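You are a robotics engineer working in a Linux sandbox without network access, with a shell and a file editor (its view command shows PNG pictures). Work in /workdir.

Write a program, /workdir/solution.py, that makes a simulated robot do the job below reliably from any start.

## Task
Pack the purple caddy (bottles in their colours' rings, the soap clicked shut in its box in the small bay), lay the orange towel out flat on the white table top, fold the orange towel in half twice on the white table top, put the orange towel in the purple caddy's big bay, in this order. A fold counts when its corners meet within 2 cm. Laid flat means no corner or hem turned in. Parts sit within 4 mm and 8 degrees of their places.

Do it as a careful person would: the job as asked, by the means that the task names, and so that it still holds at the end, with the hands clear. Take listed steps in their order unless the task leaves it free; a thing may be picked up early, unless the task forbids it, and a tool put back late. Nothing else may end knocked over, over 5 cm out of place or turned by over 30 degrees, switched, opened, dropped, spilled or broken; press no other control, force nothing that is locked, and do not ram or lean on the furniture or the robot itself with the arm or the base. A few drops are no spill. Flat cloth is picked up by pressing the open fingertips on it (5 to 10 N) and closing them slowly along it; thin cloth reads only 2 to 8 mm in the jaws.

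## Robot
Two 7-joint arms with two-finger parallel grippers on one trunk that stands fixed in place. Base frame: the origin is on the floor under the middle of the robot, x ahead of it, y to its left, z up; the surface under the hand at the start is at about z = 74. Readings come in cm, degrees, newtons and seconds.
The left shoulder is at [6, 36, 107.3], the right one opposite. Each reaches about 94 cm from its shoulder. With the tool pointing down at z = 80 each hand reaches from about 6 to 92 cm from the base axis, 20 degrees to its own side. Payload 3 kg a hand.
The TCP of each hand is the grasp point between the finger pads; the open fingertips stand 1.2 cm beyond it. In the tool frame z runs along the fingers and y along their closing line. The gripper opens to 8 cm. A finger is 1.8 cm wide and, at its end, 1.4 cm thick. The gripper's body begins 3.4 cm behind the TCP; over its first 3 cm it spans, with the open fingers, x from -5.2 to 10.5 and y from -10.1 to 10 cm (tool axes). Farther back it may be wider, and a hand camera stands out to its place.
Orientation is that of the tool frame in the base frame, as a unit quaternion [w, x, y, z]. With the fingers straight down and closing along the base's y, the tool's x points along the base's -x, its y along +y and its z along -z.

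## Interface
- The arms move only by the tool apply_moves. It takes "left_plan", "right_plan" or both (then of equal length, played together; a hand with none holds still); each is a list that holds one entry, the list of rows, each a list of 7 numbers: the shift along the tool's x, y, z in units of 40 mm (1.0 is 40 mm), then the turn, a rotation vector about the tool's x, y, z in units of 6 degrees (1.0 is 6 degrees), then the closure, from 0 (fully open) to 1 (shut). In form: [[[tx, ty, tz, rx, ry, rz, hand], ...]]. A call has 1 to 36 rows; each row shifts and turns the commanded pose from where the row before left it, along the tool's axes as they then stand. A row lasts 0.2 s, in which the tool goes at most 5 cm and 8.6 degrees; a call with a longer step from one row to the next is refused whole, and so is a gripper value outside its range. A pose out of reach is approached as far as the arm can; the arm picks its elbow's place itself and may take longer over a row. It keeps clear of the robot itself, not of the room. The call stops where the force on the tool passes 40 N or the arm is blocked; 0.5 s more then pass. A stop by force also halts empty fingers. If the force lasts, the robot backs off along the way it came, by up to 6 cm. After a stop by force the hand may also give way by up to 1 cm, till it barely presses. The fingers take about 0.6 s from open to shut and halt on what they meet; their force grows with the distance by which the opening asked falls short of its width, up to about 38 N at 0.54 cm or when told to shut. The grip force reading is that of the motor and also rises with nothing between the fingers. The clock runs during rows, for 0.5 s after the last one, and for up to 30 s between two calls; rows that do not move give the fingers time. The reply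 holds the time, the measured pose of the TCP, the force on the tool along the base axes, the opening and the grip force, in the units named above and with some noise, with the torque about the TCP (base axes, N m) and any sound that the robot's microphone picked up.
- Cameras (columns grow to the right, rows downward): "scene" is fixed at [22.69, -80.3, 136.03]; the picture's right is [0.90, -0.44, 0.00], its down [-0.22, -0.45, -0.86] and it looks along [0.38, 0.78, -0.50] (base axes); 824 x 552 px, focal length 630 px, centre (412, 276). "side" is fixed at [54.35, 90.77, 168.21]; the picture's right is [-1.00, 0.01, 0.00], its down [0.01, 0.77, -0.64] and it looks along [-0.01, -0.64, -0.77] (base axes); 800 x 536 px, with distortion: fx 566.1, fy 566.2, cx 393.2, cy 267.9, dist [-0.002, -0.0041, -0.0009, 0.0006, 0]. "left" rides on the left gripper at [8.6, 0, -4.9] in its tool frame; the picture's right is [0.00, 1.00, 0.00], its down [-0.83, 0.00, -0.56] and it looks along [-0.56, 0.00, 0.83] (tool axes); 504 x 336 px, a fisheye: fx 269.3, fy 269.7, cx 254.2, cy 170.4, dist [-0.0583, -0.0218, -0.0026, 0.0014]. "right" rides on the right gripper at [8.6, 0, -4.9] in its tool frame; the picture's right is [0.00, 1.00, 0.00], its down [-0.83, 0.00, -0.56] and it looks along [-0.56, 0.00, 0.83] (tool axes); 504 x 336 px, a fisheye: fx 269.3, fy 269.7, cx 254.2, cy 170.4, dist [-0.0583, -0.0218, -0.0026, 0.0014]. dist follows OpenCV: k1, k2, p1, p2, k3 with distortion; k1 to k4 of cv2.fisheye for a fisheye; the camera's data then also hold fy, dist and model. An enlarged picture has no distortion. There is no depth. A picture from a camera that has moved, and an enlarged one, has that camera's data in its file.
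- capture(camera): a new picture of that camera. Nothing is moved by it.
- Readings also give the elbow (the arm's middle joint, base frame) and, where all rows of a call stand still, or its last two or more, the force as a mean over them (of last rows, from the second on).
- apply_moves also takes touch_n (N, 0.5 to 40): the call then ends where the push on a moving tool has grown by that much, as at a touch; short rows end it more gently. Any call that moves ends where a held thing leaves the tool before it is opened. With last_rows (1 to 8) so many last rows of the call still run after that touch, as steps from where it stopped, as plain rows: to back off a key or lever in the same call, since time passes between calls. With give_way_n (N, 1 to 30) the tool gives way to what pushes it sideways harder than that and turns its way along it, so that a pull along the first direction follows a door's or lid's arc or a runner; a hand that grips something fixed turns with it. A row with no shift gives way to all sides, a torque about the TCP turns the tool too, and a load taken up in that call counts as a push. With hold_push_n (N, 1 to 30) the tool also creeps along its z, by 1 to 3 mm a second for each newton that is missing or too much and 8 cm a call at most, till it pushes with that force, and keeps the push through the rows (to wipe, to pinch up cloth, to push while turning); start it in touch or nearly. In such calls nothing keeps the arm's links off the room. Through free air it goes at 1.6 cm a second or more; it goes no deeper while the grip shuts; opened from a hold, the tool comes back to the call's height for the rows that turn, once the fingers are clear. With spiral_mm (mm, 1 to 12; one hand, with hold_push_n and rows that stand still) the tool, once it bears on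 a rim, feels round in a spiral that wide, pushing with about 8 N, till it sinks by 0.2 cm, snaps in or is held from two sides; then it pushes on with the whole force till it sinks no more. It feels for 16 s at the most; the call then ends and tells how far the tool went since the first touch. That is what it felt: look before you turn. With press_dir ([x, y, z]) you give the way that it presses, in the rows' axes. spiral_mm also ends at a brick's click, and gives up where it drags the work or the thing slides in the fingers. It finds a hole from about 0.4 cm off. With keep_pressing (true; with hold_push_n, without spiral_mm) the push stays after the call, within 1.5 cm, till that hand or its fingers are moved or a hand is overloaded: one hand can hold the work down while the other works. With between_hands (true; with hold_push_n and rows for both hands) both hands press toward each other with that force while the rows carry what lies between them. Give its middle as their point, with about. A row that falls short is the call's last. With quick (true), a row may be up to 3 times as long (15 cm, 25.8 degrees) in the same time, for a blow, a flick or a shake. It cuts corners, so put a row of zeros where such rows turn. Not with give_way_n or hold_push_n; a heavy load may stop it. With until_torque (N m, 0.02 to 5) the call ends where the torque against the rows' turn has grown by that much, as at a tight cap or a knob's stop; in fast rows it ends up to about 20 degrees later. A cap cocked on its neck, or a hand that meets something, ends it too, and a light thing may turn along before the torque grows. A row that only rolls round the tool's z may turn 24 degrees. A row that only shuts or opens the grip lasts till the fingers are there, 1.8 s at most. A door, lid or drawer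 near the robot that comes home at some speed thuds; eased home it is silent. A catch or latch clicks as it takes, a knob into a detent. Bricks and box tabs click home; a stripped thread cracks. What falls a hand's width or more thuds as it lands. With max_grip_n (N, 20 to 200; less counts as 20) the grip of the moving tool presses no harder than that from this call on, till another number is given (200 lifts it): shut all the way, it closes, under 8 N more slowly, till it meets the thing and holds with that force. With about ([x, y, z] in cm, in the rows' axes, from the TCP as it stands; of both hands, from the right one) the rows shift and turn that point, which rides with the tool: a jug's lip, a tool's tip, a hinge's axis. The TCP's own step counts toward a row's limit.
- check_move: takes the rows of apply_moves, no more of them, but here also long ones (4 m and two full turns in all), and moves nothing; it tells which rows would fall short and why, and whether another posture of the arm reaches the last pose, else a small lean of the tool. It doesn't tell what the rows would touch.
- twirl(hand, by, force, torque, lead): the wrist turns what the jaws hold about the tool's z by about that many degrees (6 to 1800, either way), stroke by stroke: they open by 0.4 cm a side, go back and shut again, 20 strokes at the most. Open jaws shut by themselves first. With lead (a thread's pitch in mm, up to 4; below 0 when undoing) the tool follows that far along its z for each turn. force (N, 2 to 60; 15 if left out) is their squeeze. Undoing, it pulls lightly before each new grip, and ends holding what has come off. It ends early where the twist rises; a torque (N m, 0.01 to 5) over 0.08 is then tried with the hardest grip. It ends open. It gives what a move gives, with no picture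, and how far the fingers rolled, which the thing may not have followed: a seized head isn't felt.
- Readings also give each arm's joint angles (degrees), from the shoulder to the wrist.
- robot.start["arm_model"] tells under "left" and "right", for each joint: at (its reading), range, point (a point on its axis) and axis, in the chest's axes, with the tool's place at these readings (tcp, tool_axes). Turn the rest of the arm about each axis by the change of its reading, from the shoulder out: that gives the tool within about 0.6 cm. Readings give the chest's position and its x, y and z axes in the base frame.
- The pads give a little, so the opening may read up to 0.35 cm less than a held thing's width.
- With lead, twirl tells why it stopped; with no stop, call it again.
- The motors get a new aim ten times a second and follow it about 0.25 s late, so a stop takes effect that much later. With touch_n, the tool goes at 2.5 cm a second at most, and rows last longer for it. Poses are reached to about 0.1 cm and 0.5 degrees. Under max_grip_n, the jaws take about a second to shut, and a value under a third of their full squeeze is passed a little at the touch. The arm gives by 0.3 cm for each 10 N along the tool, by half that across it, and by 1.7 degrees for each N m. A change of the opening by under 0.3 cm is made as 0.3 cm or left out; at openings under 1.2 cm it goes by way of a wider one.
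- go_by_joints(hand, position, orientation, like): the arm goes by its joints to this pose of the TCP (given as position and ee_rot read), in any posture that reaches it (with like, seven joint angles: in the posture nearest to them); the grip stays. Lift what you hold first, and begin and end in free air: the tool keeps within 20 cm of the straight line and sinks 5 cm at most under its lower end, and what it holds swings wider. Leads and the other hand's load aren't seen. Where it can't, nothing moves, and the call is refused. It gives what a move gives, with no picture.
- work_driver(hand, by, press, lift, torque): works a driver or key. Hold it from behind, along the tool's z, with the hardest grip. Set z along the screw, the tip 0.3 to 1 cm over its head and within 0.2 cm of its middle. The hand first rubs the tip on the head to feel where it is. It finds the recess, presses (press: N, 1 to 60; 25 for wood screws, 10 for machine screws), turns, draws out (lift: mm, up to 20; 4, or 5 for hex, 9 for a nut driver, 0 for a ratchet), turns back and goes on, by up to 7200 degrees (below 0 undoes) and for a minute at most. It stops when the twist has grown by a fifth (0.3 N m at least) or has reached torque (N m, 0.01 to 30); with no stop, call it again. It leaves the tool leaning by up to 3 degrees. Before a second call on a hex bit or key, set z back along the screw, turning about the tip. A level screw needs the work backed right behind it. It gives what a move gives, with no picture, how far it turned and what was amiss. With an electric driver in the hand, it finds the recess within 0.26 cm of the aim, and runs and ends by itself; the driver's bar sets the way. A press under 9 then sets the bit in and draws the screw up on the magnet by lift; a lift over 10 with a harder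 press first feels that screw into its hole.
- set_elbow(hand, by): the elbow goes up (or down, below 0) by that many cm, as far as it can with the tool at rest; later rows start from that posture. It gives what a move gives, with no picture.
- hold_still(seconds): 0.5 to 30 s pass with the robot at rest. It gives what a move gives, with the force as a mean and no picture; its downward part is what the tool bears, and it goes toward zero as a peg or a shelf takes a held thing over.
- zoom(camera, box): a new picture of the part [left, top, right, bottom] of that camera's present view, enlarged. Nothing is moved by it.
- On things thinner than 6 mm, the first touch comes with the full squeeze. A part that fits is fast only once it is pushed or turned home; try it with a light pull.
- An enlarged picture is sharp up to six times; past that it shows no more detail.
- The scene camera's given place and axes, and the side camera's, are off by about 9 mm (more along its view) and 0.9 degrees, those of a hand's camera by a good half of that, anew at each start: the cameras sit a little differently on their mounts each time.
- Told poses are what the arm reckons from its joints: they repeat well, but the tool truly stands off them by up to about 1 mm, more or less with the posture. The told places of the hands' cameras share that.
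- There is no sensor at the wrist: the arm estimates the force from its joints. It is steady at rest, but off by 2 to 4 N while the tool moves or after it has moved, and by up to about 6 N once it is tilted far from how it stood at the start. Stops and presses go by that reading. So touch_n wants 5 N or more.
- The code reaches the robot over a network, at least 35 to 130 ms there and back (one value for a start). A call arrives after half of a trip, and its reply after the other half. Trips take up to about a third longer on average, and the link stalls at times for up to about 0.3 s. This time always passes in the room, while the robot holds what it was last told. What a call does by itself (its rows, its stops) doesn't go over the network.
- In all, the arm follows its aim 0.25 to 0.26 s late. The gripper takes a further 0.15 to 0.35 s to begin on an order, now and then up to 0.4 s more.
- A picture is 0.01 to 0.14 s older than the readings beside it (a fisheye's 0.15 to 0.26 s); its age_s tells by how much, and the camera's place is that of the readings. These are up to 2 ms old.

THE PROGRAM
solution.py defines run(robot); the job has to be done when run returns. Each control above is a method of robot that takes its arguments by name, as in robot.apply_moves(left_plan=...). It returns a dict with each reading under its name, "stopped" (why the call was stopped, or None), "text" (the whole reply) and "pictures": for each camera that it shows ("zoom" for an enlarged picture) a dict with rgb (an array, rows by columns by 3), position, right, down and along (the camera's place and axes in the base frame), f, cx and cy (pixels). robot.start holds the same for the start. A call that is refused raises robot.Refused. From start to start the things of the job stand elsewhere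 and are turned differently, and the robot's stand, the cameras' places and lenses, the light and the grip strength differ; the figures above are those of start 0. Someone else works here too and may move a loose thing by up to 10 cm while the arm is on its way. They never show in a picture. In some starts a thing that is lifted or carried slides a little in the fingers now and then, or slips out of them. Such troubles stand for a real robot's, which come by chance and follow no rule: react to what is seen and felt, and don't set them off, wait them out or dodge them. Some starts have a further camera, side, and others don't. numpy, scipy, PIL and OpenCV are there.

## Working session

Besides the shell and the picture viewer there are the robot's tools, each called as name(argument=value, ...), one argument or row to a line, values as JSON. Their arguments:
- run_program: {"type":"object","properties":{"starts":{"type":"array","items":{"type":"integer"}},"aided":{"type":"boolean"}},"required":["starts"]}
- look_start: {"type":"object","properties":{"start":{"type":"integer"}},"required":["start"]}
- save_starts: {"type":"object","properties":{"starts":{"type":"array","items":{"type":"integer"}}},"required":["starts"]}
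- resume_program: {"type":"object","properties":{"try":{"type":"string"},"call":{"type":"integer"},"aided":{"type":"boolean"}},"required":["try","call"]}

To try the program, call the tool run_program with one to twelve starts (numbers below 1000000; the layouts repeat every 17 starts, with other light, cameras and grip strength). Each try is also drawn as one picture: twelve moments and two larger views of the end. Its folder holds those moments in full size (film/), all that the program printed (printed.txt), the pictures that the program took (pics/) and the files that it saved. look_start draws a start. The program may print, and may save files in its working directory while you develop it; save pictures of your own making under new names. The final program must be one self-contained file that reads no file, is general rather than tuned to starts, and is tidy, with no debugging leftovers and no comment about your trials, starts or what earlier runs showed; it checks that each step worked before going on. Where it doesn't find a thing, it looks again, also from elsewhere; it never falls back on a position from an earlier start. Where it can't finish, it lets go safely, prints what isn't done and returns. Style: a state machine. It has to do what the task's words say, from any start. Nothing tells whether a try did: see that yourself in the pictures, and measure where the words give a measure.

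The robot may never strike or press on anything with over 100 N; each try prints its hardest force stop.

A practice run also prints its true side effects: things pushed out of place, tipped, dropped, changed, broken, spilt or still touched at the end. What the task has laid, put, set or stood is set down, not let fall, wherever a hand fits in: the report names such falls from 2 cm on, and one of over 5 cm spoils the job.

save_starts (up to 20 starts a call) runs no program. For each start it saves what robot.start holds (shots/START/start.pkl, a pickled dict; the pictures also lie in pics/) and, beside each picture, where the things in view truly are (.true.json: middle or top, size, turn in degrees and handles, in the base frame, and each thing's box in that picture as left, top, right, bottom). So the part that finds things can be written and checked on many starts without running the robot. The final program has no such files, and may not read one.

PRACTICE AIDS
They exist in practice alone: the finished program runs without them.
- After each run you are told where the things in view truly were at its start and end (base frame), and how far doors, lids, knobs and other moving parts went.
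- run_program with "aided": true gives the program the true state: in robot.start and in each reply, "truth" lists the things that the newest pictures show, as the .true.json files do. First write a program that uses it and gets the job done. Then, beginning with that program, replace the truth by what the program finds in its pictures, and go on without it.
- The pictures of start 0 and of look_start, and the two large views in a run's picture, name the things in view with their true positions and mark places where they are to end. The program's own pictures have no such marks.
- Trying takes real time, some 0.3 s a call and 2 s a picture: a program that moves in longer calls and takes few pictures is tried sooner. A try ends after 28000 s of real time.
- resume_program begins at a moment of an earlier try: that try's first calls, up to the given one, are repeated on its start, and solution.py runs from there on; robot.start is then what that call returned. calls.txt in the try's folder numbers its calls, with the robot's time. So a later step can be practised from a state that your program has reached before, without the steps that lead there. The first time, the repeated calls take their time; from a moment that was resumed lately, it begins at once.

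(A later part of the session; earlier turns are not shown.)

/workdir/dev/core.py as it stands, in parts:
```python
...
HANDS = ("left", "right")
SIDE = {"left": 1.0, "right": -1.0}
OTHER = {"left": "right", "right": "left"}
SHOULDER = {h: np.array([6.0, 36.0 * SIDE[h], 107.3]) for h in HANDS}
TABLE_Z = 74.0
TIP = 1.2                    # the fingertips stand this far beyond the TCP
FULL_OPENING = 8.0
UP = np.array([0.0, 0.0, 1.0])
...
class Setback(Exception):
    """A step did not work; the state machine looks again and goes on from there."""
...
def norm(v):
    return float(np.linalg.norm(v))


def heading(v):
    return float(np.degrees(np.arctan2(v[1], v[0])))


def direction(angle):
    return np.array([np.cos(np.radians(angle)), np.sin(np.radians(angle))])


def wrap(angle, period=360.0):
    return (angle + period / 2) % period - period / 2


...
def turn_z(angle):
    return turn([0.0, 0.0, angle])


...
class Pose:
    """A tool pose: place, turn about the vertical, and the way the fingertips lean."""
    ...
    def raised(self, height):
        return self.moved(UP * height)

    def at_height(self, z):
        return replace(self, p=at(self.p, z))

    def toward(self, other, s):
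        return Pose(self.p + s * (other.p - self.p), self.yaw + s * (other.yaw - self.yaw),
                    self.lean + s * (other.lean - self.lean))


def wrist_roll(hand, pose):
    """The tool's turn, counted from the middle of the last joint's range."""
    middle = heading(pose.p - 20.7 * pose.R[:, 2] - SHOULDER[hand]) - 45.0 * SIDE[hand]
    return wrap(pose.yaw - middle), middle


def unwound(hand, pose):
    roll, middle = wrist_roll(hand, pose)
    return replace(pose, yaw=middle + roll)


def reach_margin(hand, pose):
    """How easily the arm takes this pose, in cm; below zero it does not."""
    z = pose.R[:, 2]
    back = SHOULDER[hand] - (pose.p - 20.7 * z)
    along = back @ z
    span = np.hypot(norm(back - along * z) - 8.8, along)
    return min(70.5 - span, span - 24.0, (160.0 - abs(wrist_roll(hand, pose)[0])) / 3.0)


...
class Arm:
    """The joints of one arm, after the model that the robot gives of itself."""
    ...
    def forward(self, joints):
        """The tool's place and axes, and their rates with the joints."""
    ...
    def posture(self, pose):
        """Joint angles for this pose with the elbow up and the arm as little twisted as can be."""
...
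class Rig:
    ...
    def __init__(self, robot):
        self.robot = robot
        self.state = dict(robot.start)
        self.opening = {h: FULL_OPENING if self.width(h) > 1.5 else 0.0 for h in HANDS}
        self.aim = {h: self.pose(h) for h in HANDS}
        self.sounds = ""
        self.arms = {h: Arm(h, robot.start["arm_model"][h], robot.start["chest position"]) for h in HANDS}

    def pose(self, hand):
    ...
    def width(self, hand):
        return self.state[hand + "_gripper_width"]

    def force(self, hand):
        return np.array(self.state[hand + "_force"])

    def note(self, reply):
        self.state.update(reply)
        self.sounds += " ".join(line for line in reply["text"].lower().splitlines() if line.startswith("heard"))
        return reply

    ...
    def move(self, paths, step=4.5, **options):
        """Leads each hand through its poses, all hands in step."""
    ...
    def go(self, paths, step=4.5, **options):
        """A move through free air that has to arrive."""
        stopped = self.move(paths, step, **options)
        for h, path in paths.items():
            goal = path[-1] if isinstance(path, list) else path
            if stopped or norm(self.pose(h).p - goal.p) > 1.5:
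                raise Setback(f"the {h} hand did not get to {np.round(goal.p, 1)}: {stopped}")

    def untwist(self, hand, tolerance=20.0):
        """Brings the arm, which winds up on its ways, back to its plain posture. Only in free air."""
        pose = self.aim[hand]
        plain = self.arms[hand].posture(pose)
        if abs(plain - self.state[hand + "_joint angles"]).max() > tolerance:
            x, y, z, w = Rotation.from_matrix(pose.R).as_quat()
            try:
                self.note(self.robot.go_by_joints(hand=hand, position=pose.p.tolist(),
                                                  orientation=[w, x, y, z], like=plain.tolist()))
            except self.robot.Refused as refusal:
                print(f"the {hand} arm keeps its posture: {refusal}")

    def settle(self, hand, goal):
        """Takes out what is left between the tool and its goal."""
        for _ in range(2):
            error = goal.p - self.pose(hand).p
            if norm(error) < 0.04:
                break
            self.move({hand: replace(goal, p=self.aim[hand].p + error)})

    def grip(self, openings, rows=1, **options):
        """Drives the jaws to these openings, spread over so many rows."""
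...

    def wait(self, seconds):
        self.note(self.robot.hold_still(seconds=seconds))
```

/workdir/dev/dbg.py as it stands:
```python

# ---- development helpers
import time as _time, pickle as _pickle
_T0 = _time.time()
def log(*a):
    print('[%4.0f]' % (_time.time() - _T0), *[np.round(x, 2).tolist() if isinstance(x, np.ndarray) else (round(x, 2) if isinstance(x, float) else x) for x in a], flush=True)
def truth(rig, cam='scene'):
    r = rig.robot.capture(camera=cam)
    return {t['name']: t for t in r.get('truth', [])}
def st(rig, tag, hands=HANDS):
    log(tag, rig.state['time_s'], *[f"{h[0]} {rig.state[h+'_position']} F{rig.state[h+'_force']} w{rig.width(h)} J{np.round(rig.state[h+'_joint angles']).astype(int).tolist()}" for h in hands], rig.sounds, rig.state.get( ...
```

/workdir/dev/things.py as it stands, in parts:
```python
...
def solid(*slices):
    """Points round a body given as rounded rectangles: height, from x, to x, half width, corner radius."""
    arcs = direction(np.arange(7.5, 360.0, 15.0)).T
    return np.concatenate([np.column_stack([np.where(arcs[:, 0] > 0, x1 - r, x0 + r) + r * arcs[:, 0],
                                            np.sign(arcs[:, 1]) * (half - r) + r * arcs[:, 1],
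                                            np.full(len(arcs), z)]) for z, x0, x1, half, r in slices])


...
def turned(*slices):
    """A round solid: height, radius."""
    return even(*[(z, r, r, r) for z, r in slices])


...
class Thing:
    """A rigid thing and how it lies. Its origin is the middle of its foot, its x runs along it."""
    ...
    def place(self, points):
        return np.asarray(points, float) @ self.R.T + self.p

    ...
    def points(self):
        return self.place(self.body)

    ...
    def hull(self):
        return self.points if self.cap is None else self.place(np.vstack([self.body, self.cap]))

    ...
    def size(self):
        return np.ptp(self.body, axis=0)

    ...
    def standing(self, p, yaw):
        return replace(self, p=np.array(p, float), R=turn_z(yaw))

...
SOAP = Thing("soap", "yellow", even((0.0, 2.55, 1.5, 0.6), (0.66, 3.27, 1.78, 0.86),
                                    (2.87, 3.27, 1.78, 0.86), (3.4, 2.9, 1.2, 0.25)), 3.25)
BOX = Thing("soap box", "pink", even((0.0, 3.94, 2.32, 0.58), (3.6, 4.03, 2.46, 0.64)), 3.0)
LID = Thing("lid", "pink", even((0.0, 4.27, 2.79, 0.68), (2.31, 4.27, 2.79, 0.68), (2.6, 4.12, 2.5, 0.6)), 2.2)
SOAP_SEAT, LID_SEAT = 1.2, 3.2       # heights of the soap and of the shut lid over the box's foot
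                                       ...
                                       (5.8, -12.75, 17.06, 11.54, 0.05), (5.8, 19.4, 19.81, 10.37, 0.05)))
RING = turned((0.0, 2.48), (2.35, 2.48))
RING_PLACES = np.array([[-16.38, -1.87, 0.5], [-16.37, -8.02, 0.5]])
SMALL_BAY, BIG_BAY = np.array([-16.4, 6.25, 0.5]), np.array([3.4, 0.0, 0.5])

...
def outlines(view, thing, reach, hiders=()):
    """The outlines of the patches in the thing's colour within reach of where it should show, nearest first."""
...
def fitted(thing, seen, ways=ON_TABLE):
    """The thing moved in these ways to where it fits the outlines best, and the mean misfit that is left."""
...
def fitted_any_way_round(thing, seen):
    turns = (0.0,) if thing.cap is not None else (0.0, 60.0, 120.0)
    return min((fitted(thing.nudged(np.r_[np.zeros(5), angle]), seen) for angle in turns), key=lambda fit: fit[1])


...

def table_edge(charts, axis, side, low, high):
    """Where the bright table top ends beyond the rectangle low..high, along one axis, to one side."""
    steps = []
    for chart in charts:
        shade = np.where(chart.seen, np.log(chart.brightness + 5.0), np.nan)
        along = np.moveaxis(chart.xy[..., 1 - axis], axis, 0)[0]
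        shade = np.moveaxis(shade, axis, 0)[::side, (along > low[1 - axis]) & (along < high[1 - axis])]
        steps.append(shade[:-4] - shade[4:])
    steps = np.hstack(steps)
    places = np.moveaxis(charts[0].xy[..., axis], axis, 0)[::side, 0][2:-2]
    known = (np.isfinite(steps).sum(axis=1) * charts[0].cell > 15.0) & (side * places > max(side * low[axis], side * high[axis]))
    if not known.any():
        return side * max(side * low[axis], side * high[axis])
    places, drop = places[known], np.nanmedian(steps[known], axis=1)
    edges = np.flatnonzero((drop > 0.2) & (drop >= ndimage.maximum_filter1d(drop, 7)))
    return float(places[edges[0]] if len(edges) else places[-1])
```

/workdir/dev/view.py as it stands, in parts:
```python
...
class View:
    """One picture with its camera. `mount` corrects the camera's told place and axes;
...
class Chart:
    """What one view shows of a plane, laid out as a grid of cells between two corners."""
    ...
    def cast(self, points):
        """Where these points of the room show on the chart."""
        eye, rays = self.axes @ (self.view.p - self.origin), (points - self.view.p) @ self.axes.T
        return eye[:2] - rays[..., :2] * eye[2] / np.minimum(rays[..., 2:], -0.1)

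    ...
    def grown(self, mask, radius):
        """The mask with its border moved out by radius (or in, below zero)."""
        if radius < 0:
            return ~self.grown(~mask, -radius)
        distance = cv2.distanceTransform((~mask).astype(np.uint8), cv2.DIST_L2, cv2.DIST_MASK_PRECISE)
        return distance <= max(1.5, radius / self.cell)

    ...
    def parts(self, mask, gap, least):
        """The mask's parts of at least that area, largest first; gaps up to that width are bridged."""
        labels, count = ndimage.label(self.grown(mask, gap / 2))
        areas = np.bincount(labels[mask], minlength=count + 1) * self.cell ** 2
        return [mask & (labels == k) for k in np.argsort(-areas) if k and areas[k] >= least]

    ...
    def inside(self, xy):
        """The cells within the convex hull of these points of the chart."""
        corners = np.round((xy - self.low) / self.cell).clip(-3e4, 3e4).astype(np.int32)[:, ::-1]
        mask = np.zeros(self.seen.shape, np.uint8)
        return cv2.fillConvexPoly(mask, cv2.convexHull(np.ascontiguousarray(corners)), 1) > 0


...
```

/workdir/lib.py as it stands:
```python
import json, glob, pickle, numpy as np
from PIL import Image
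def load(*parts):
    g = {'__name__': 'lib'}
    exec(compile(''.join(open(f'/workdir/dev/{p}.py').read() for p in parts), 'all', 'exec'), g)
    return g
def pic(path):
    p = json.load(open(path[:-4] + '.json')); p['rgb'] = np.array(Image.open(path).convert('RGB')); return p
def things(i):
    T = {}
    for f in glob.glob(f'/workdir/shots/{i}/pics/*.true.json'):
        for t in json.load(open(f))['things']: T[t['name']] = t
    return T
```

```bash
cd /workdir && cat > /tmp/t3.py <<'E'
import sys,time; sys.path.insert(0,'/workdir')
from lib import *
g=load('core'); globals().update(g)
np.set_printoptions(precision=1,suppress=True,linewidth=200)
s=pickle.load(open('/workdir/shots/15/start.pkl','rb'))
A={h:Arm(h,s['arm_model'][h],s['chest position']) for h in HANDS}
print(A['right'].limits.T); print(A['right'].points); print(A['right'].axes); print(A['right'].rest)
for r in (22,26,30,35,40,50,60):
  for z in (78,83,95,108):
    out=[]
    for lean in (-30,-15,0,15):
        q=Pose(np.array([6+r,-36,z],float),0,np.array([lean,0.]))
        j=A['right'].posture(q); e=norm(A['right'].forward(j)[0]-q.p)
        out.append('%s e%.1f m%.0f'%(np.round(j[[1,3,5]]).astype(int),e,reach_margin('right',q)))
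    print(r,z,*out,sep='   ')
E
python3 /tmp/t3.py
```

```text
[[-164.  -99. -164.    6. -164.  -33. -209.]
 [ 164.   99.  164.  174.  164.  179.  119.]]
[[  6.  -36.  107.3]
 [  6.  -36.  107.3]
 [  1.3 -37.3 138.5]
 [  8.9 -34.4 139.8]
 [ 44.3 -21.3 128.9]
 [ 44.3 -21.3 128.9]
 [ 52.6 -18.3 118.2]
 [ 52.6 -18.3 108.2]]
[[ 0.   0.   1. ]
 [-0.3  1.   0. ]
 [-0.1 -0.   1. ]
 [-0.3  0.9 -0. ]
 [ 0.8  0.3 -0.5]
 [-0.3  0.9  0. ]
 [-0.  -0.  -1. ]]
[ 14.8  -8.9   5.7 127.    1.   61.8  20. ]
22   78   [  7 166  36] e0.0 m2   [  3 176  16] e0.0 m-4   [  6 184  -9] e0.0 m-8   [ 23 187 -45] e0.0 m-10
22   83   [ -5 168  47] e0.0 m1   [-14 178  31] e0.0 m-5   [-18 187  11] e0.0 m-10   [ -8 194 -21] e0.0 m-14
22   95   [-29 164  74] e0.0 m3   [-43 174  65] e0.0 m-3   [-60 184  56] e0.0 m-8   [-85 195  55] e0.0 m-14
22   108   [-40 152  98] e0.0 m10   [-53 159  89] e0.0 m6   [-67 167  80] e0.0 m1   [-84 176  73] e0.0 m-4
26   78   [ 11 159  40] e0.0 m6   [  6 169  20] e0.0 m-0   [  7 178  -5] e0.0 m-5   [ 19 182 -36] e0.0 m-7
26   83   [  0 161  49] e0.0 m5   [ -8 171  32] e0.0 m-1   [-11 180  11] e0.0 m-6   [ -5 187 -18] e0.0 m-10
26   95   [-21 158  73] e0.0 m6   [-33 168  61] e0.0 m1   [-46 178  48] e0.0 m-5   [-59 188  36] e0.0 m-11
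26   108   [-32 146  96] e0.0 m13   [-44 154  85] e0.0 m8   [-57 163  74] e0.0 m3   [-71 173  63] e0.0 m-2
30   78   [ 15 152  43] e0.0 m9   [  9 163  23] e0.0 m4   [  9 171   0] e0.0 m-1   [ 17 176 -29] e0.0 m-4
30   83   [  5 153  51] e0.0 m9   [ -2 164  33] e0.0 m3   [ -6 174  12] e0.0 m-2   [ -1 181 -15] e0.0 m-7
30   95   [-14 151  73] e0.0 m10   [-24 161  58] e0.0 m5   [-35 171  43] e0.0 m-1   [-43 181  26] e0.0 m-7
30   108   [-24 140  94] e0.0 m16   [-36 149  82] e0.0 m11   [-47 158  69] e0.0 m6   [-59 168  56] e0.0 m0
35   78   [ 19 143  48] e0.0 m14   [ 14 154  27] e0.0 m9   [ 13 163   5] e0.0 m4   [ 18 169 -22] e0.0 m0
35   83   [ 11 144  55] e0.0 m14   [  4 155  36] e0.0 m8   [  1 165  15] e0.0 m2   [  3 172 -11] e0.0 m-2
35   95   [ -5 142  73] e0.0 m15   [-15 152  58] e0.0 m9   [-23 163  40] e0.0 m4   [-29 173  21] e0.0 m-2
35   108   [-15 132  94] e0.0 m20   [-26 141  80] e0.0 m15   [-36 152  65] e0.0 m10   [-46 162  49] e0.0 m4
40   78   [ 24 133  52] e0.0 m19   [ 19 145  32] e0.0 m14   [ 16 154   9] e0.0 m8   [ 20 161 -16] e0.0 m5
40   83   [ 17 134  59] e0.0 m19   [ 10 146  39] e0.0 m13   [  6 156  18] e0.0 m7   [  8 164  -7] e0.0 m3
40   95   [  3 132  75] e0.0 m20   [ -7 143  58] e0.0 m14   [-14 154  40] e0.0 m8   [-19 164  19] e0.0 m3
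40   108   [ -7 122  94] e0.0 m22   [-17 133  79] e0.0 m19   [-26 144  62] e0.0 m14   [-35 155  45] e0.0 m8
50   78   [ 36 112  63] e0.0 m17   [ 29 125  41] e0.0 m23   [ 25 136  19] e0.0 m18   [ 26 144  -5] e0.0 m14
50   83   [ 30 113  68] e0.0 m18   [ 22 126  47] e0.0 m23   [ 18 137  25] e0.0 m17   [ 17 146   2] e0.0 m13
50   95   [ 18 111  81] e0.0 m17   [  9 124  62] e0.0 m23   [  2 136  42] e0.0 m18   [ -2 147  21] e0.0 m13
50   108   [ 11 101  98] e0.0 m13   [  1 114  80] e0.0 m18   [ -8 127  62] e0.0 m22   [-15 139  42] e0.0 m17
60   78   [50 84 76] e0.0 m7   [ 41 102  52] e0.0 m13   [ 36 115  29] e0.0 m19   [ 35 124   6] e0.0 m23
60   83   [45 86 80] e0.0 m8   [ 35 103  57] e0.0 m14   [ 29 116  34] e0.0 m19   [ 27 127  11] e0.0 m23
60   95   [35 83 92] e0.0 m7   [ 25 100  70] e0.0 m13   [ 17 115  48] e0.0 m19   [ 12 127  26] e0.0 m22
60   108   [ 31  70 108] e0.0 m4   [18 90 86] e0.0 m9   [  9 106  65] e0.0 m15   [  1 120  44] e0.0 m21
```

```bash
cd /workdir && python3 - <<'E'
import re
s=open('dev/core.py').read()
s=s.replace("    return min(70.5 - span, span - 24.0, (160.0","    return min(70.5 - span, (span - 14.0) / 3.0, (160.0")
s=s.replace('''    def wait(self, seconds):
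        self.note(self.robot.hold_still(seconds=seconds))''','''    def wait(self, seconds):
        self.note(self.robot.hold_still(seconds=seconds))

    def look(self, hand):
        """A picture from this hand's camera, taken once the arm has come to rest."""
        self.wait(0.5)
        picture = self.note(self.robot.capture(camera=hand))["pictures"][hand]
        return View(picture, self.mounts[hand], self.width(hand))''')
s=s.replace('''        self.sounds = ""
''','''        self.sounds = ""
        self.mounts = {h: np.zeros(6) for h in HANDS}
''')
open('dev/core.py','w').write(s)
s=open('dev/things.py').read()
s=s[:s.index('def table_edge')]+'''def table_edge(charts, axis, side, low, high):
    """Where the bright table top ends beyond the rectangle low..high, along one axis and to one side."""
    grid = np.moveaxis(charts[0].xy, axis, 0)[::side]
    places, beside = grid[2:-2, 0, axis], grid[0, :, 1 - axis]
    abreast = (beside > low[1 - axis]) & (beside < high[1 - axis])
    shades = [np.where(chart.seen & (chart.saturation < 0.45), np.log(chart.brightness + 5.0), np.nan)
              for chart in charts]
    shades = np.hstack([np.moveaxis(shade, axis, 0)[::side, abreast] for shade in shades])
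    steps = shades[:-4] - shades[4:]
    start = high[axis] if side > 0 else low[axis]
    known = (np.isfinite(steps).sum(axis=1) * charts[0].cell > 15.0) & (side * places > side * start)
    if not known.any():
        return start
    places, drop = places[known], np.nanmedian(steps[known], axis=1)
    edges = np.flatnonzero((drop > 0.2) & (drop >= ndimage.maximum_filter1d(drop, 7)))
    return float(places[edges[0]] if len(edges) else places[-1])


def table_round(views, caddy):
    """The near right and the far left corner of the table top that the caddy stands on."""
    low, high = caddy.points[:, :2].min(axis=0) - 2.0, caddy.points[:, :2].max(axis=0) + 2.0
    charts = [Chart(view, low - [20.0, 5.0], high + [35.0, 85.0], 0.3) for view in views]
    high[1] = table_edge(charts, 1, 1, low, high)
    return (np.array([table_edge(charts, 0, -1, low, high), low[1]]),
            np.array([table_edge(charts, 0, 1, low, high), high[1]]))


def candidates(views, makes, low, high, hiders=()):
    """Where things of one colour stand between two corners, best first, each with the view that shows it."""
    found, area = [], makes[0].size[0] * makes[0].size[1]
    for view in views:
        chart = Chart(view, low - 6.0, high + 6.0, 0.3, UP * (TABLE_Z + makes[0].size[2] / 2))
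        for other in hiders:
            chart.seen &= ~chart.grown(chart.inside(chart.cast(other.hull)), 0.5)
        for part in chart.parts(chart.mask(makes[0].colour), 0.6 if makes[0].cap is None else 4.5, 0.3 * area)[:4]:
            for make in makes:
                guess = make.standing(at(chart.xy[part].mean(axis=0), TABLE_Z), 0.0)
                for outline in outlines(view, guess, 0.3 * norm(make.size) + 2.0, hiders)[:1]:
                    thing, misfit = fitted_any_way_round(guess, [outline])
                    misfit /= outline.weight * (1.0 + norm(make.size) / 40.0)
                    if misfit < 0.2 and outline.whole > 0.3 and (thing.p[:2] > low).all() and (thing.p[:2] < high).all():
                        found.append((misfit + 0.3 * (1.0 - outline.whole), thing, view))
    best = []
    for _, thing, view in sorted(found, key=lambda entry: entry[0]):
        if all(norm(thing.p - other.p) > 4.5 for other, _ in best):
            best.append((thing, view))
    return best


def ring_at(view, colour, expected, reach):
    """The middle of the ring's top within reach of that point, and how much of the ring shows."""
    chart = Chart(view, expected[:2] - reach - 3.0, expected[:2] + reach + 3.0, 0.05, UP * expected[2])
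    radius = np.hypot(*np.mgrid[-2.8:2.81:0.05, -2.8:2.81:0.05])
    circle = np.exp(-((radius - RING_RADIUS) / 0.15) ** 2)
    mask = chart.mask(colour, 0.05).astype(np.float32)
    share, strength = (cv2.filter2D(image, -1, circle / circle.sum(), borderType=cv2.BORDER_CONSTANT)
                       for image in (mask, mask * np.sqrt(chart.brightness)))
    peak = np.unravel_index(strength.argmax(), strength.shape)
    return at(chart.xy[peak], expected[2]), float(share[peak])
'''
s=s.replace('''RING = turned((0.0, 2.48), (2.35, 2.48))
RING_PLACES = np.array([[-16.38, -1.87, 0.5], [-16.37, -8.02, 0.5]])
''','''CADDY_PARTS = [solid((3.14, -20.0, 20.0, 11.5, 1.0)), solid((5.8, 19.4, 19.8, 10.4, 0.05))] + [
    solid((5.8, -12.75, 17.06, 0.2, 0.05)) + [0.0, y, 0.0] for y in (-11.35, 11.35)]
RING_RADIUS, RING_HEIGHT = 2.3, 2.35
RING = turned((0.0, 2.48), (RING_HEIGHT, 2.48))
RING_PLACES = np.array([[-16.38, -1.87, 0.5], [-16.37, -8.02, 0.5]])
''')
open('dev/things.py','w').write(s)
E
cat > dev/plan.py <<'E'


# ---------------------------------------------------------------- planning

def lattice(*axes):
    return np.stack(np.meshgrid(*axes, indexing="ij"), axis=-1).reshape(-1, len(axes))


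HAND_BODY = np.vstack([lattice([-3.4, 0.0, 3.4], np.linspace(-10.3, 10.3, 13), [-3.4]),
                       lattice(np.linspace(-5.4, 10.7, 10), [-2.0, 0.0, 2.0], [-3.4]),
                       lattice([-5.5, 0.0, 5.5], [-5.5, 0.0, 5.5], [-12.0])])


def hand_points(pose, opening):
    """Points over the underside of the hand."""
    fingers = [lattice([-0.9, 0.9], [side * (opening / 2 + y) for side in (-1, 1) for y in (0.0, thick)], [z])
               for z, thick in ((TIP, 1.4), (-1.0, 2.0), (-3.0, 3.0))]
    return np.vstack([HAND_BODY] + fingers) @ pose.R.T + pose.p


class Obstacles:
    """Upright prisms round the given clouds of points, the table under them and the room to its left."""

    def __init__(self, clouds, left_edge):
        self.extents = np.array([(cloud[:, :2] @ BEARINGS).max(axis=0) for cloud in clouds])
        self.tops = np.array([cloud[:, 2].max() for cloud in clouds])
        self.left_edge = left_edge

    def gap(self, points):
        """The least distance of these points from the prisms."""
        beside = ((points[:, :2] @ BEARINGS)[:, None] - self.extents).max(axis=2)
        return float(np.maximum(beside, points[:, 2:] - self.tops).min())

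    def clearance(self, points):
        return min(self.gap(points), points[:, 2].min() - TABLE_Z + 0.6, self.left_edge + 3.5 - points[:, 1].max())


PITCHES = (0.0, -10.0, 10.0, -20.0, 20.0, -30.0, 30.0, -40.0)


def open_for(thing):
    return min(FULL_OPENING, thing.size[1] + 2.4)


def open_from(thing):
    return min(FULL_OPENING, thing.size[1] + 1.1)


def best_hold(hand, thing, pitch, opening, obstacles):
    """The best pose of the hand round the thing with that pitch and its score, which is below zero if there is none."""
    best = (-1.0, None)
    for yaw in thing.yaw + np.arange(0.0, 360.0, 180.0 if thing.cap is None else 15.0):
        pose = Pose(thing.place(UP * thing.hold), yaw, direction(yaw) * pitch)
        reach = min(reach_margin(hand, pose), reach_margin(hand, pose.at_height(92.0)), 4.0)
        if reach > 0.0:
            room = min(obstacles.clearance(hand_points(pose, opening)) - 0.3, 1.5)
            score = min(reach, 3.0 * room) + 0.1 * (reach + room) - 0.002 * abs(wrist_roll(hand, pose)[0])
            if room > 0.0 and max(score, 0.01) > best[0]:
                best = (max(score, 0.01), unwound(hand, pose))
    return best


@dataclass(frozen=True)
class Transfer:
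    """How one hand takes a thing and sets it down as `goal`."""
    hand: str
    pitch: float
    take: Pose
    put: Pose
    goal: Thing
    score: float


def best_transfer(thing, goal, round_thing, round_goal, pitches=PITCHES):
    """The best way for one hand to bring the thing to its goal, or None."""
    options = []
    for hand in HANDS:
        for pitch in pitches:
            takes, take = best_hold(hand, thing, pitch, open_for(thing), round_thing)
            puts, put = best_hold(hand, goal, pitch, open_from(thing), round_goal) if takes > 0 else (-1.0, None)
            if puts > 0:
                score = min(takes, puts) + 0.1 * (takes + puts) - 0.06 * abs(pitch)
                options.append(Transfer(hand, pitch, take, put, goal, score))
    return max(options, key=lambda option: option.score, default=None)


def arc(hand, start, end, count=6):
    """Poses from start to end that keep their distance from the shoulder."""
    start, end = unwound(hand, start), unwound(hand, end)
    spokes = [(pose.p - SHOULDER[hand])[:2] for pose in (start, end)]
    poses = []
    for s in np.linspace(0.0, 1.0, count + 1):
        pose = start.toward(end, s)
        spoke = direction(np.interp(s, [0, 1], [heading(v) for v in spokes])) * np.interp(s, [0, 1], [norm(v) for v in spokes])
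        poses.append(replace(pose, p=at(SHOULDER[hand][:2] + spoke, pose.p[2])))
    return poses


@dataclass(frozen=True)
class Load:
    """A thing in a hand, kept in the tool's frame."""
    thing: Thing

    @staticmethod
    def of(thing, pose):
        return Load(replace(thing, p=pose.R.T @ (thing.p - pose.p), R=pose.R.T @ thing.R))

    def at(self, pose):
        return replace(self.thing, p=pose.R @ self.thing.p + pose.p, R=pose.R @ self.thing.R)

    def pose_for(self, goal, near):
        """The tool pose close to `near` in which the thing stands as the goal does, or as its like."""
        now = self.at(near)
        spin = 0.0 if goal.cap is not None else wrap(goal.yaw - now.yaw, 180.0)
        R = turn_z(now.yaw + spin) @ self.thing.R.T
        return Pose.of(goal.p - R @ self.thing.p, R)
E
cat > dev/world.py <<'E'


# --------------------------------------------------------------- the table

class World:
    """Where the table and the things on it were last seen."""

    def __init__(self):
        self.low, self.high = np.array([15.0, -90.0]), np.array([115.0, 90.0])
        self.caddy = None
        self.rings = {}               # colour: place in the caddy
        self.loose = {}               # name: thing that stands on the table
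        self.packed = {}              # name: thing that is in the caddy
        self.towel = None             # points round the towel

    def goal(self, thing):
        """The thing as it is to stand in the end."""
        if thing.cap is not None:
            return thing.standing(self.caddy.place(self.rings[thing.colour]), 0.0)
        if thing.name == BOX.name:
            return thing.standing(self.caddy.place(SMALL_BAY), self.caddy.yaw + 90.0)
        box = self.loose[BOX.name]
        return thing.standing(box.place(UP * (SOAP_SEAT if thing.name == SOAP.name else LID_SEAT)), box.yaw)

    def things(self, *but):
        every = list(self.loose.values()) + [self.goal(thing) for thing in self.packed.values()]
        return [thing for thing in every if thing.name not in but]

    def lookalikes(self, thing):
        """What else has this thing's colour."""
        rings = [Thing("ring", colour, RING, p=self.caddy.place(place)) for colour, place in self.rings.items()]
        return [other for other in self.things(thing.name) + rings if other.colour == thing.colour]

    def obstacles(self, *but):
        clouds = [self.caddy.place(part) for part in CADDY_PARTS]
        for thing in self.things(*but):
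            clouds += [thing.points] if thing.cap is None else [thing.points, thing.place(thing.cap)]
        return Obstacles(clouds + ([] if self.towel is None else [self.towel]), self.high[1])

    def free_spots(self, thing, near):
        """Places on the table with room round them, those close to `near` first."""
        obstacles = self.obstacles(thing.name)
        spots = lattice(np.arange(self.low[0] + 6.0, self.high[0] - 8.0, 3.0),
                        np.arange(self.low[1] + 6.0, self.high[1] - 8.0, 3.0), [TABLE_Z])
        gaps = np.array([min(obstacles.gap(spot[None]), 10.0) for spot in spots])
        cost = np.linalg.norm(spots[:, :2] - near[:2], axis=1) - 4.0 * gaps
        return [spots[k] for k in np.argsort(cost) if gaps[k] > thing.size[0] / 2 + 2.0]

    def transfer(self, thing, goal):
        """The next step toward the goal: all the way, or to a spot from where a hand can go on."""
        into_box = thing.name in (SOAP.name, LID.name)
        round_thing, round_goal = self.obstacles(thing.name), self.obstacles(thing.name, BOX.name * into_box)
        direct = best_transfer(thing, goal, round_thing, round_goal)
        if direct is not None and direct.score > 0.5:
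            return direct
        options = [] if direct is None else [(direct.score + 1.0, direct)]
        handy = (SHOULDER["left"] + SHOULDER["right"]) / 2 + [42.0, 0.0, 0.0]
        for spot in self.free_spots(thing, handy)[:24:2]:
            for yaw in (0.0,) if thing.cap is not None else (0.0, 90.0, 45.0, 135.0):
                stop = thing.standing(spot, yaw)
                second = best_transfer(stop, goal, round_thing, round_goal, PITCHES[:3])
                first = second and best_transfer(thing, stop, round_thing, round_thing)
                if first and norm(spot - thing.p) + abs(wrap(yaw - thing.yaw, 180.0)) * (thing.cap is None) > 5.0:
                    options.append((min(first.score, second.score) + 0.1 * (first.score + second.score), first))
            if options and max(score for score, _ in options) > 3.0:
                break
        if not options:
            raise Setback(f"no hand finds a way to move the {thing.name}")
        return max(options, key=lambda option: option[0])[1]

    def follow(self, view, name, reach, load=None):
        """Looks for a loose thing within reach of its last place and notes the new one; None if it is not seen."""
        thing = self.loose[name]
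        hiders = self.lookalikes(thing) + ([load] if load else [])
        for span in sorted({2.0, reach}):
            for outline in outlines(view, thing, span, hiders)[:2]:
                found, misfit = fitted(thing, [outline])
                if norm(found.p - thing.p) > 1.0 or misfit > 0.08:
                    found, misfit = min((found, misfit), fitted_any_way_round(found, [outline]), key=lambda fit: fit[1])
                log('   follow', name, 'whole', outline.whole, 'misfit', misfit, 'moved', found.p - thing.p)  # DBG
                if misfit < 0.12 and outline.whole > (0.45 if norm(found.p - thing.p) < 1.0 else 0.9):
                    self.loose[name] = found
                    return found
        return None
E
cat > dev/hands.py <<'E'


# --------------------------------------------------------------- the hands

PARK = {h: Pose(np.array([30.0, 48.0 * SIDE[h], 110.0]), 10.0 * SIDE[h]) for h in HANDS}
FREE_Z = 93.0                 # an empty hand passes over everything at this height


class Hands:
    """Moves over the table, and taking and setting down rigid things."""

    def __init__(self, rig, world):
        self.rig, self.world = rig, world
        self.loads = {}

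    def route(self, hand, goal):
        """Up, round and down to the goal. The hand turns only where it stays over the table."""
        start, load = self.rig.aim[hand], self.loads.get(hand)
        bound = [np.inf, self.world.high[1] - 9.0, np.inf]
        across = arc(hand, *[replace(pose, p=np.minimum(pose.p, bound)) for pose in (start, goal)], 8)
        height = FREE_Z
        if load:
            obstacles = self.world.obstacles()
            fine = [a.toward(b, s) for a, b in zip([start] + across, across + [unwound(hand, goal)]) for s in (0.0, 0.35, 0.7)]
            height = TABLE_Z + 2.5 + start.p[2] - load.at(start).hull[:, 2].min()
            while any(obstacles.gap(np.vstack([hand_points(pose, 7.0), load.at(pose).hull[::3]])) < 2.0
                      for pose in (pose.at_height(height) for pose in fine)):
                height += 1.0
        return [pose.at_height(max(pose.p[2], height)) for pose in [start] + across + [goal]] + [goal]

    def travel(self, hand, goal):
        rig = self.rig
        if hand not in self.loads and abs(rig.arms[hand].posture(rig.aim[hand]) - rig.joints(hand)).max() > 60.0:
            rig.go({hand: rig.aim[hand].at_height(max(rig.aim[hand].p[2], FREE_Z))})
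            rig.go({hand: self.route(hand, self.home(hand))})
            rig.untwist(hand)
        rig.go({hand: self.route(hand, goal)})

    def home(self, hand):
        """A pose high over the table's near side in which the arm is at ease."""
        y = np.clip(self.rig.aim[hand].p[1], *sorted((SIDE[hand] * 5.0, SIDE[hand] * 45.0)))
        return Pose(np.array([45.0, min(y, self.world.high[1] - 18.0), 106.0]))

    def park(self, hand):
        if norm(self.rig.aim[hand].p - PARK[hand].p) > 2.0:
            self.travel(hand, PARK[hand])

    def take_turn(self, hand):
        self.park(OTHER[hand])

    def take(self, name, goal_of):
        """Grips the thing and lifts it; returns the transfer that it was taken for."""
        rig, world = self.rig, self.world
        plan = world.transfer(world.loose[name], goal_of())
        for _ in range(4):
            thing, hand = world.loose[name], plan.hand
            log('take', name, hand, 'pitch', plan.pitch, 'score', plan.score, plan.take.p, plan.take.yaw, '->', plan.put.p, plan.put.yaw)  # DBG
            self.take_turn(hand)
            rig.opening[hand] = FULL_OPENING
            self.travel(hand, plan.take.at_height(max(thing.hull[:, 2].max() + 6.5, 86.0)))
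            found = world.follow(rig.look(hand), name, 12.0)
            report(rig, found, 'before the grip')  # DBG
            if found is None:
                raise Setback(f"the {name} is not where it was")
            if norm(found.p - thing.p) < 1.0 and (thing.cap is not None or abs(wrap(found.yaw - thing.yaw, 180.0)) < 10.0):
                break
            plan = world.transfer(found, goal_of())
        else:
            raise Setback(f"the {name} does not stay in its place")
        pose = Load.of(thing, plan.take).pose_for(found, plan.take)
        rig.opening[hand] = open_for(thing)
        rig.go({hand: pose.at_height(found.hull[:, 2].max() + TIP + 1.0)})
        if rig.move({hand: pose}, 0.5, touch_n=8.0):
            raise Setback(f"the fingers met something on their way round the {name}")
        rig.settle(hand, pose)
        rig.grip({hand: 0.0})
        st(rig, 'gripped', [hand])  # DBG
        if not -0.45 < rig.width(hand) - thing.size[1] < 0.3:
            raise Setback(f"the jaws read {rig.width(hand):.1f} cm round the {name}")
        self.loads[hand] = Load.of(world.loose.pop(name), rig.pose(hand))
        rig.go({hand: rig.aim[hand].raised(2.5)}, 2.0)
        return plan

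    def check_load(self, hand, view):
        """Notes how the thing sits in the fingers now."""
        pose = self.rig.pose(hand)
        thing = self.loads[hand].at(pose)
        x, y, z = pose.R.T
        ways = np.array([[*(0.5 * x), 0, 0, 0], [*(0.1 * y), 0, 0, 0], [*(0.3 * z), 0, 0, 0], [0, 0, 0, *(2.0 * y)]]).T
        seen = outlines(view, thing, 2.0, self.world.lookalikes(thing))[:1]
        if not seen or self.rig.width(hand) < thing.size[1] - 1.0:
            raise Setback(f"the {thing.name} is no longer in the fingers")
        found, misfit = fitted(thing, seen, ways)
        log('   in hand', len(seen[0].normals), 'misfit', misfit, 'shift', pose.R.T @ (found.p - thing.p), 'turn', Rotation.from_matrix(found.R @ thing.R.T).as_rotvec(degrees=True) @ pose.R)  # DBG
        report(self.rig, thing, 'load as gripped'); report(self.rig, found, 'load as seen')  # DBG
        self.loads[hand] = Load.of(found, pose)
        return found

    def lower(self, hand, pose, lead, force=8.0):
        """Brings the load down on its place from `lead` above it; returns by how much it stayed too high."""
        rig = self.rig
        rig.go({hand: pose.at_height(max(rig.aim[hand].p[2], pose.p[2] + lead))})
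        rig.go({hand: pose.raised(lead)}, 3.0)
        rig.settle(hand, pose.raised(lead))
        rig.move({hand: rig.aim[hand].raised(-lead - 0.35)}, 0.3, touch_n=force)
        st(rig, 'lowered', [hand])  # DBG
        return rig.pose(hand).p[2] - pose.p[2]

    def release(self, hand):
        """Opens the fingers and draws them up; returns the thing where it was left."""
        rig = self.rig
        thing = self.loads.pop(hand).at(rig.pose(hand))
        rig.grip({hand: open_from(thing)})
        rig.go({hand: rig.aim[hand].at_height(max(thing.hull[:, 2].max() + 6.5, 86.0))}, 3.0)
        rig.opening[hand] = FULL_OPENING
        return thing
E
python3 - <<'E'
s=open('/workdir/dev/core.py').read()
s=s.replace('''    def force(self, hand):''','''    def joints(self, hand):
        return np.array(self.state[hand + "_joint angles"])

    def force(self, hand):''').replace('abs(plain - self.state[hand + "_joint angles"])','abs(plain - self.joints(hand))')
open('/workdir/dev/core.py','w').write(s)
E
cat >> dev/dbg.py <<'E'
_NAMES = {'red bottle': 'rinse bottle', 'green bottle': 'shampoo bottle', 'soap': 'soap bar', 'soap box': 'soap box', 'lid': 'soap box lid', 'caddy': 'bath caddy'}
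def true_of(rig, name):
    return {t['name']: t for t in rig.state.get('truth') or []}.get(_NAMES.get(name, name))
def report(rig, thing, tag):
    t = thing and true_of(rig, thing.name)
    if not t: return
    c = thing.place(UP * t['size'][2] / 2)
    log('   error', thing.name, tag, c - t['centre'], 'yaw', 0. if thing.cap is not None else wrap(thing.yaw - t['yaw'] - 90 * (thing.name == 'caddy'), 180.), 'true tilt', t.get('tilt'), 'at', t['centre'])
E
```

```text
(no output)
```

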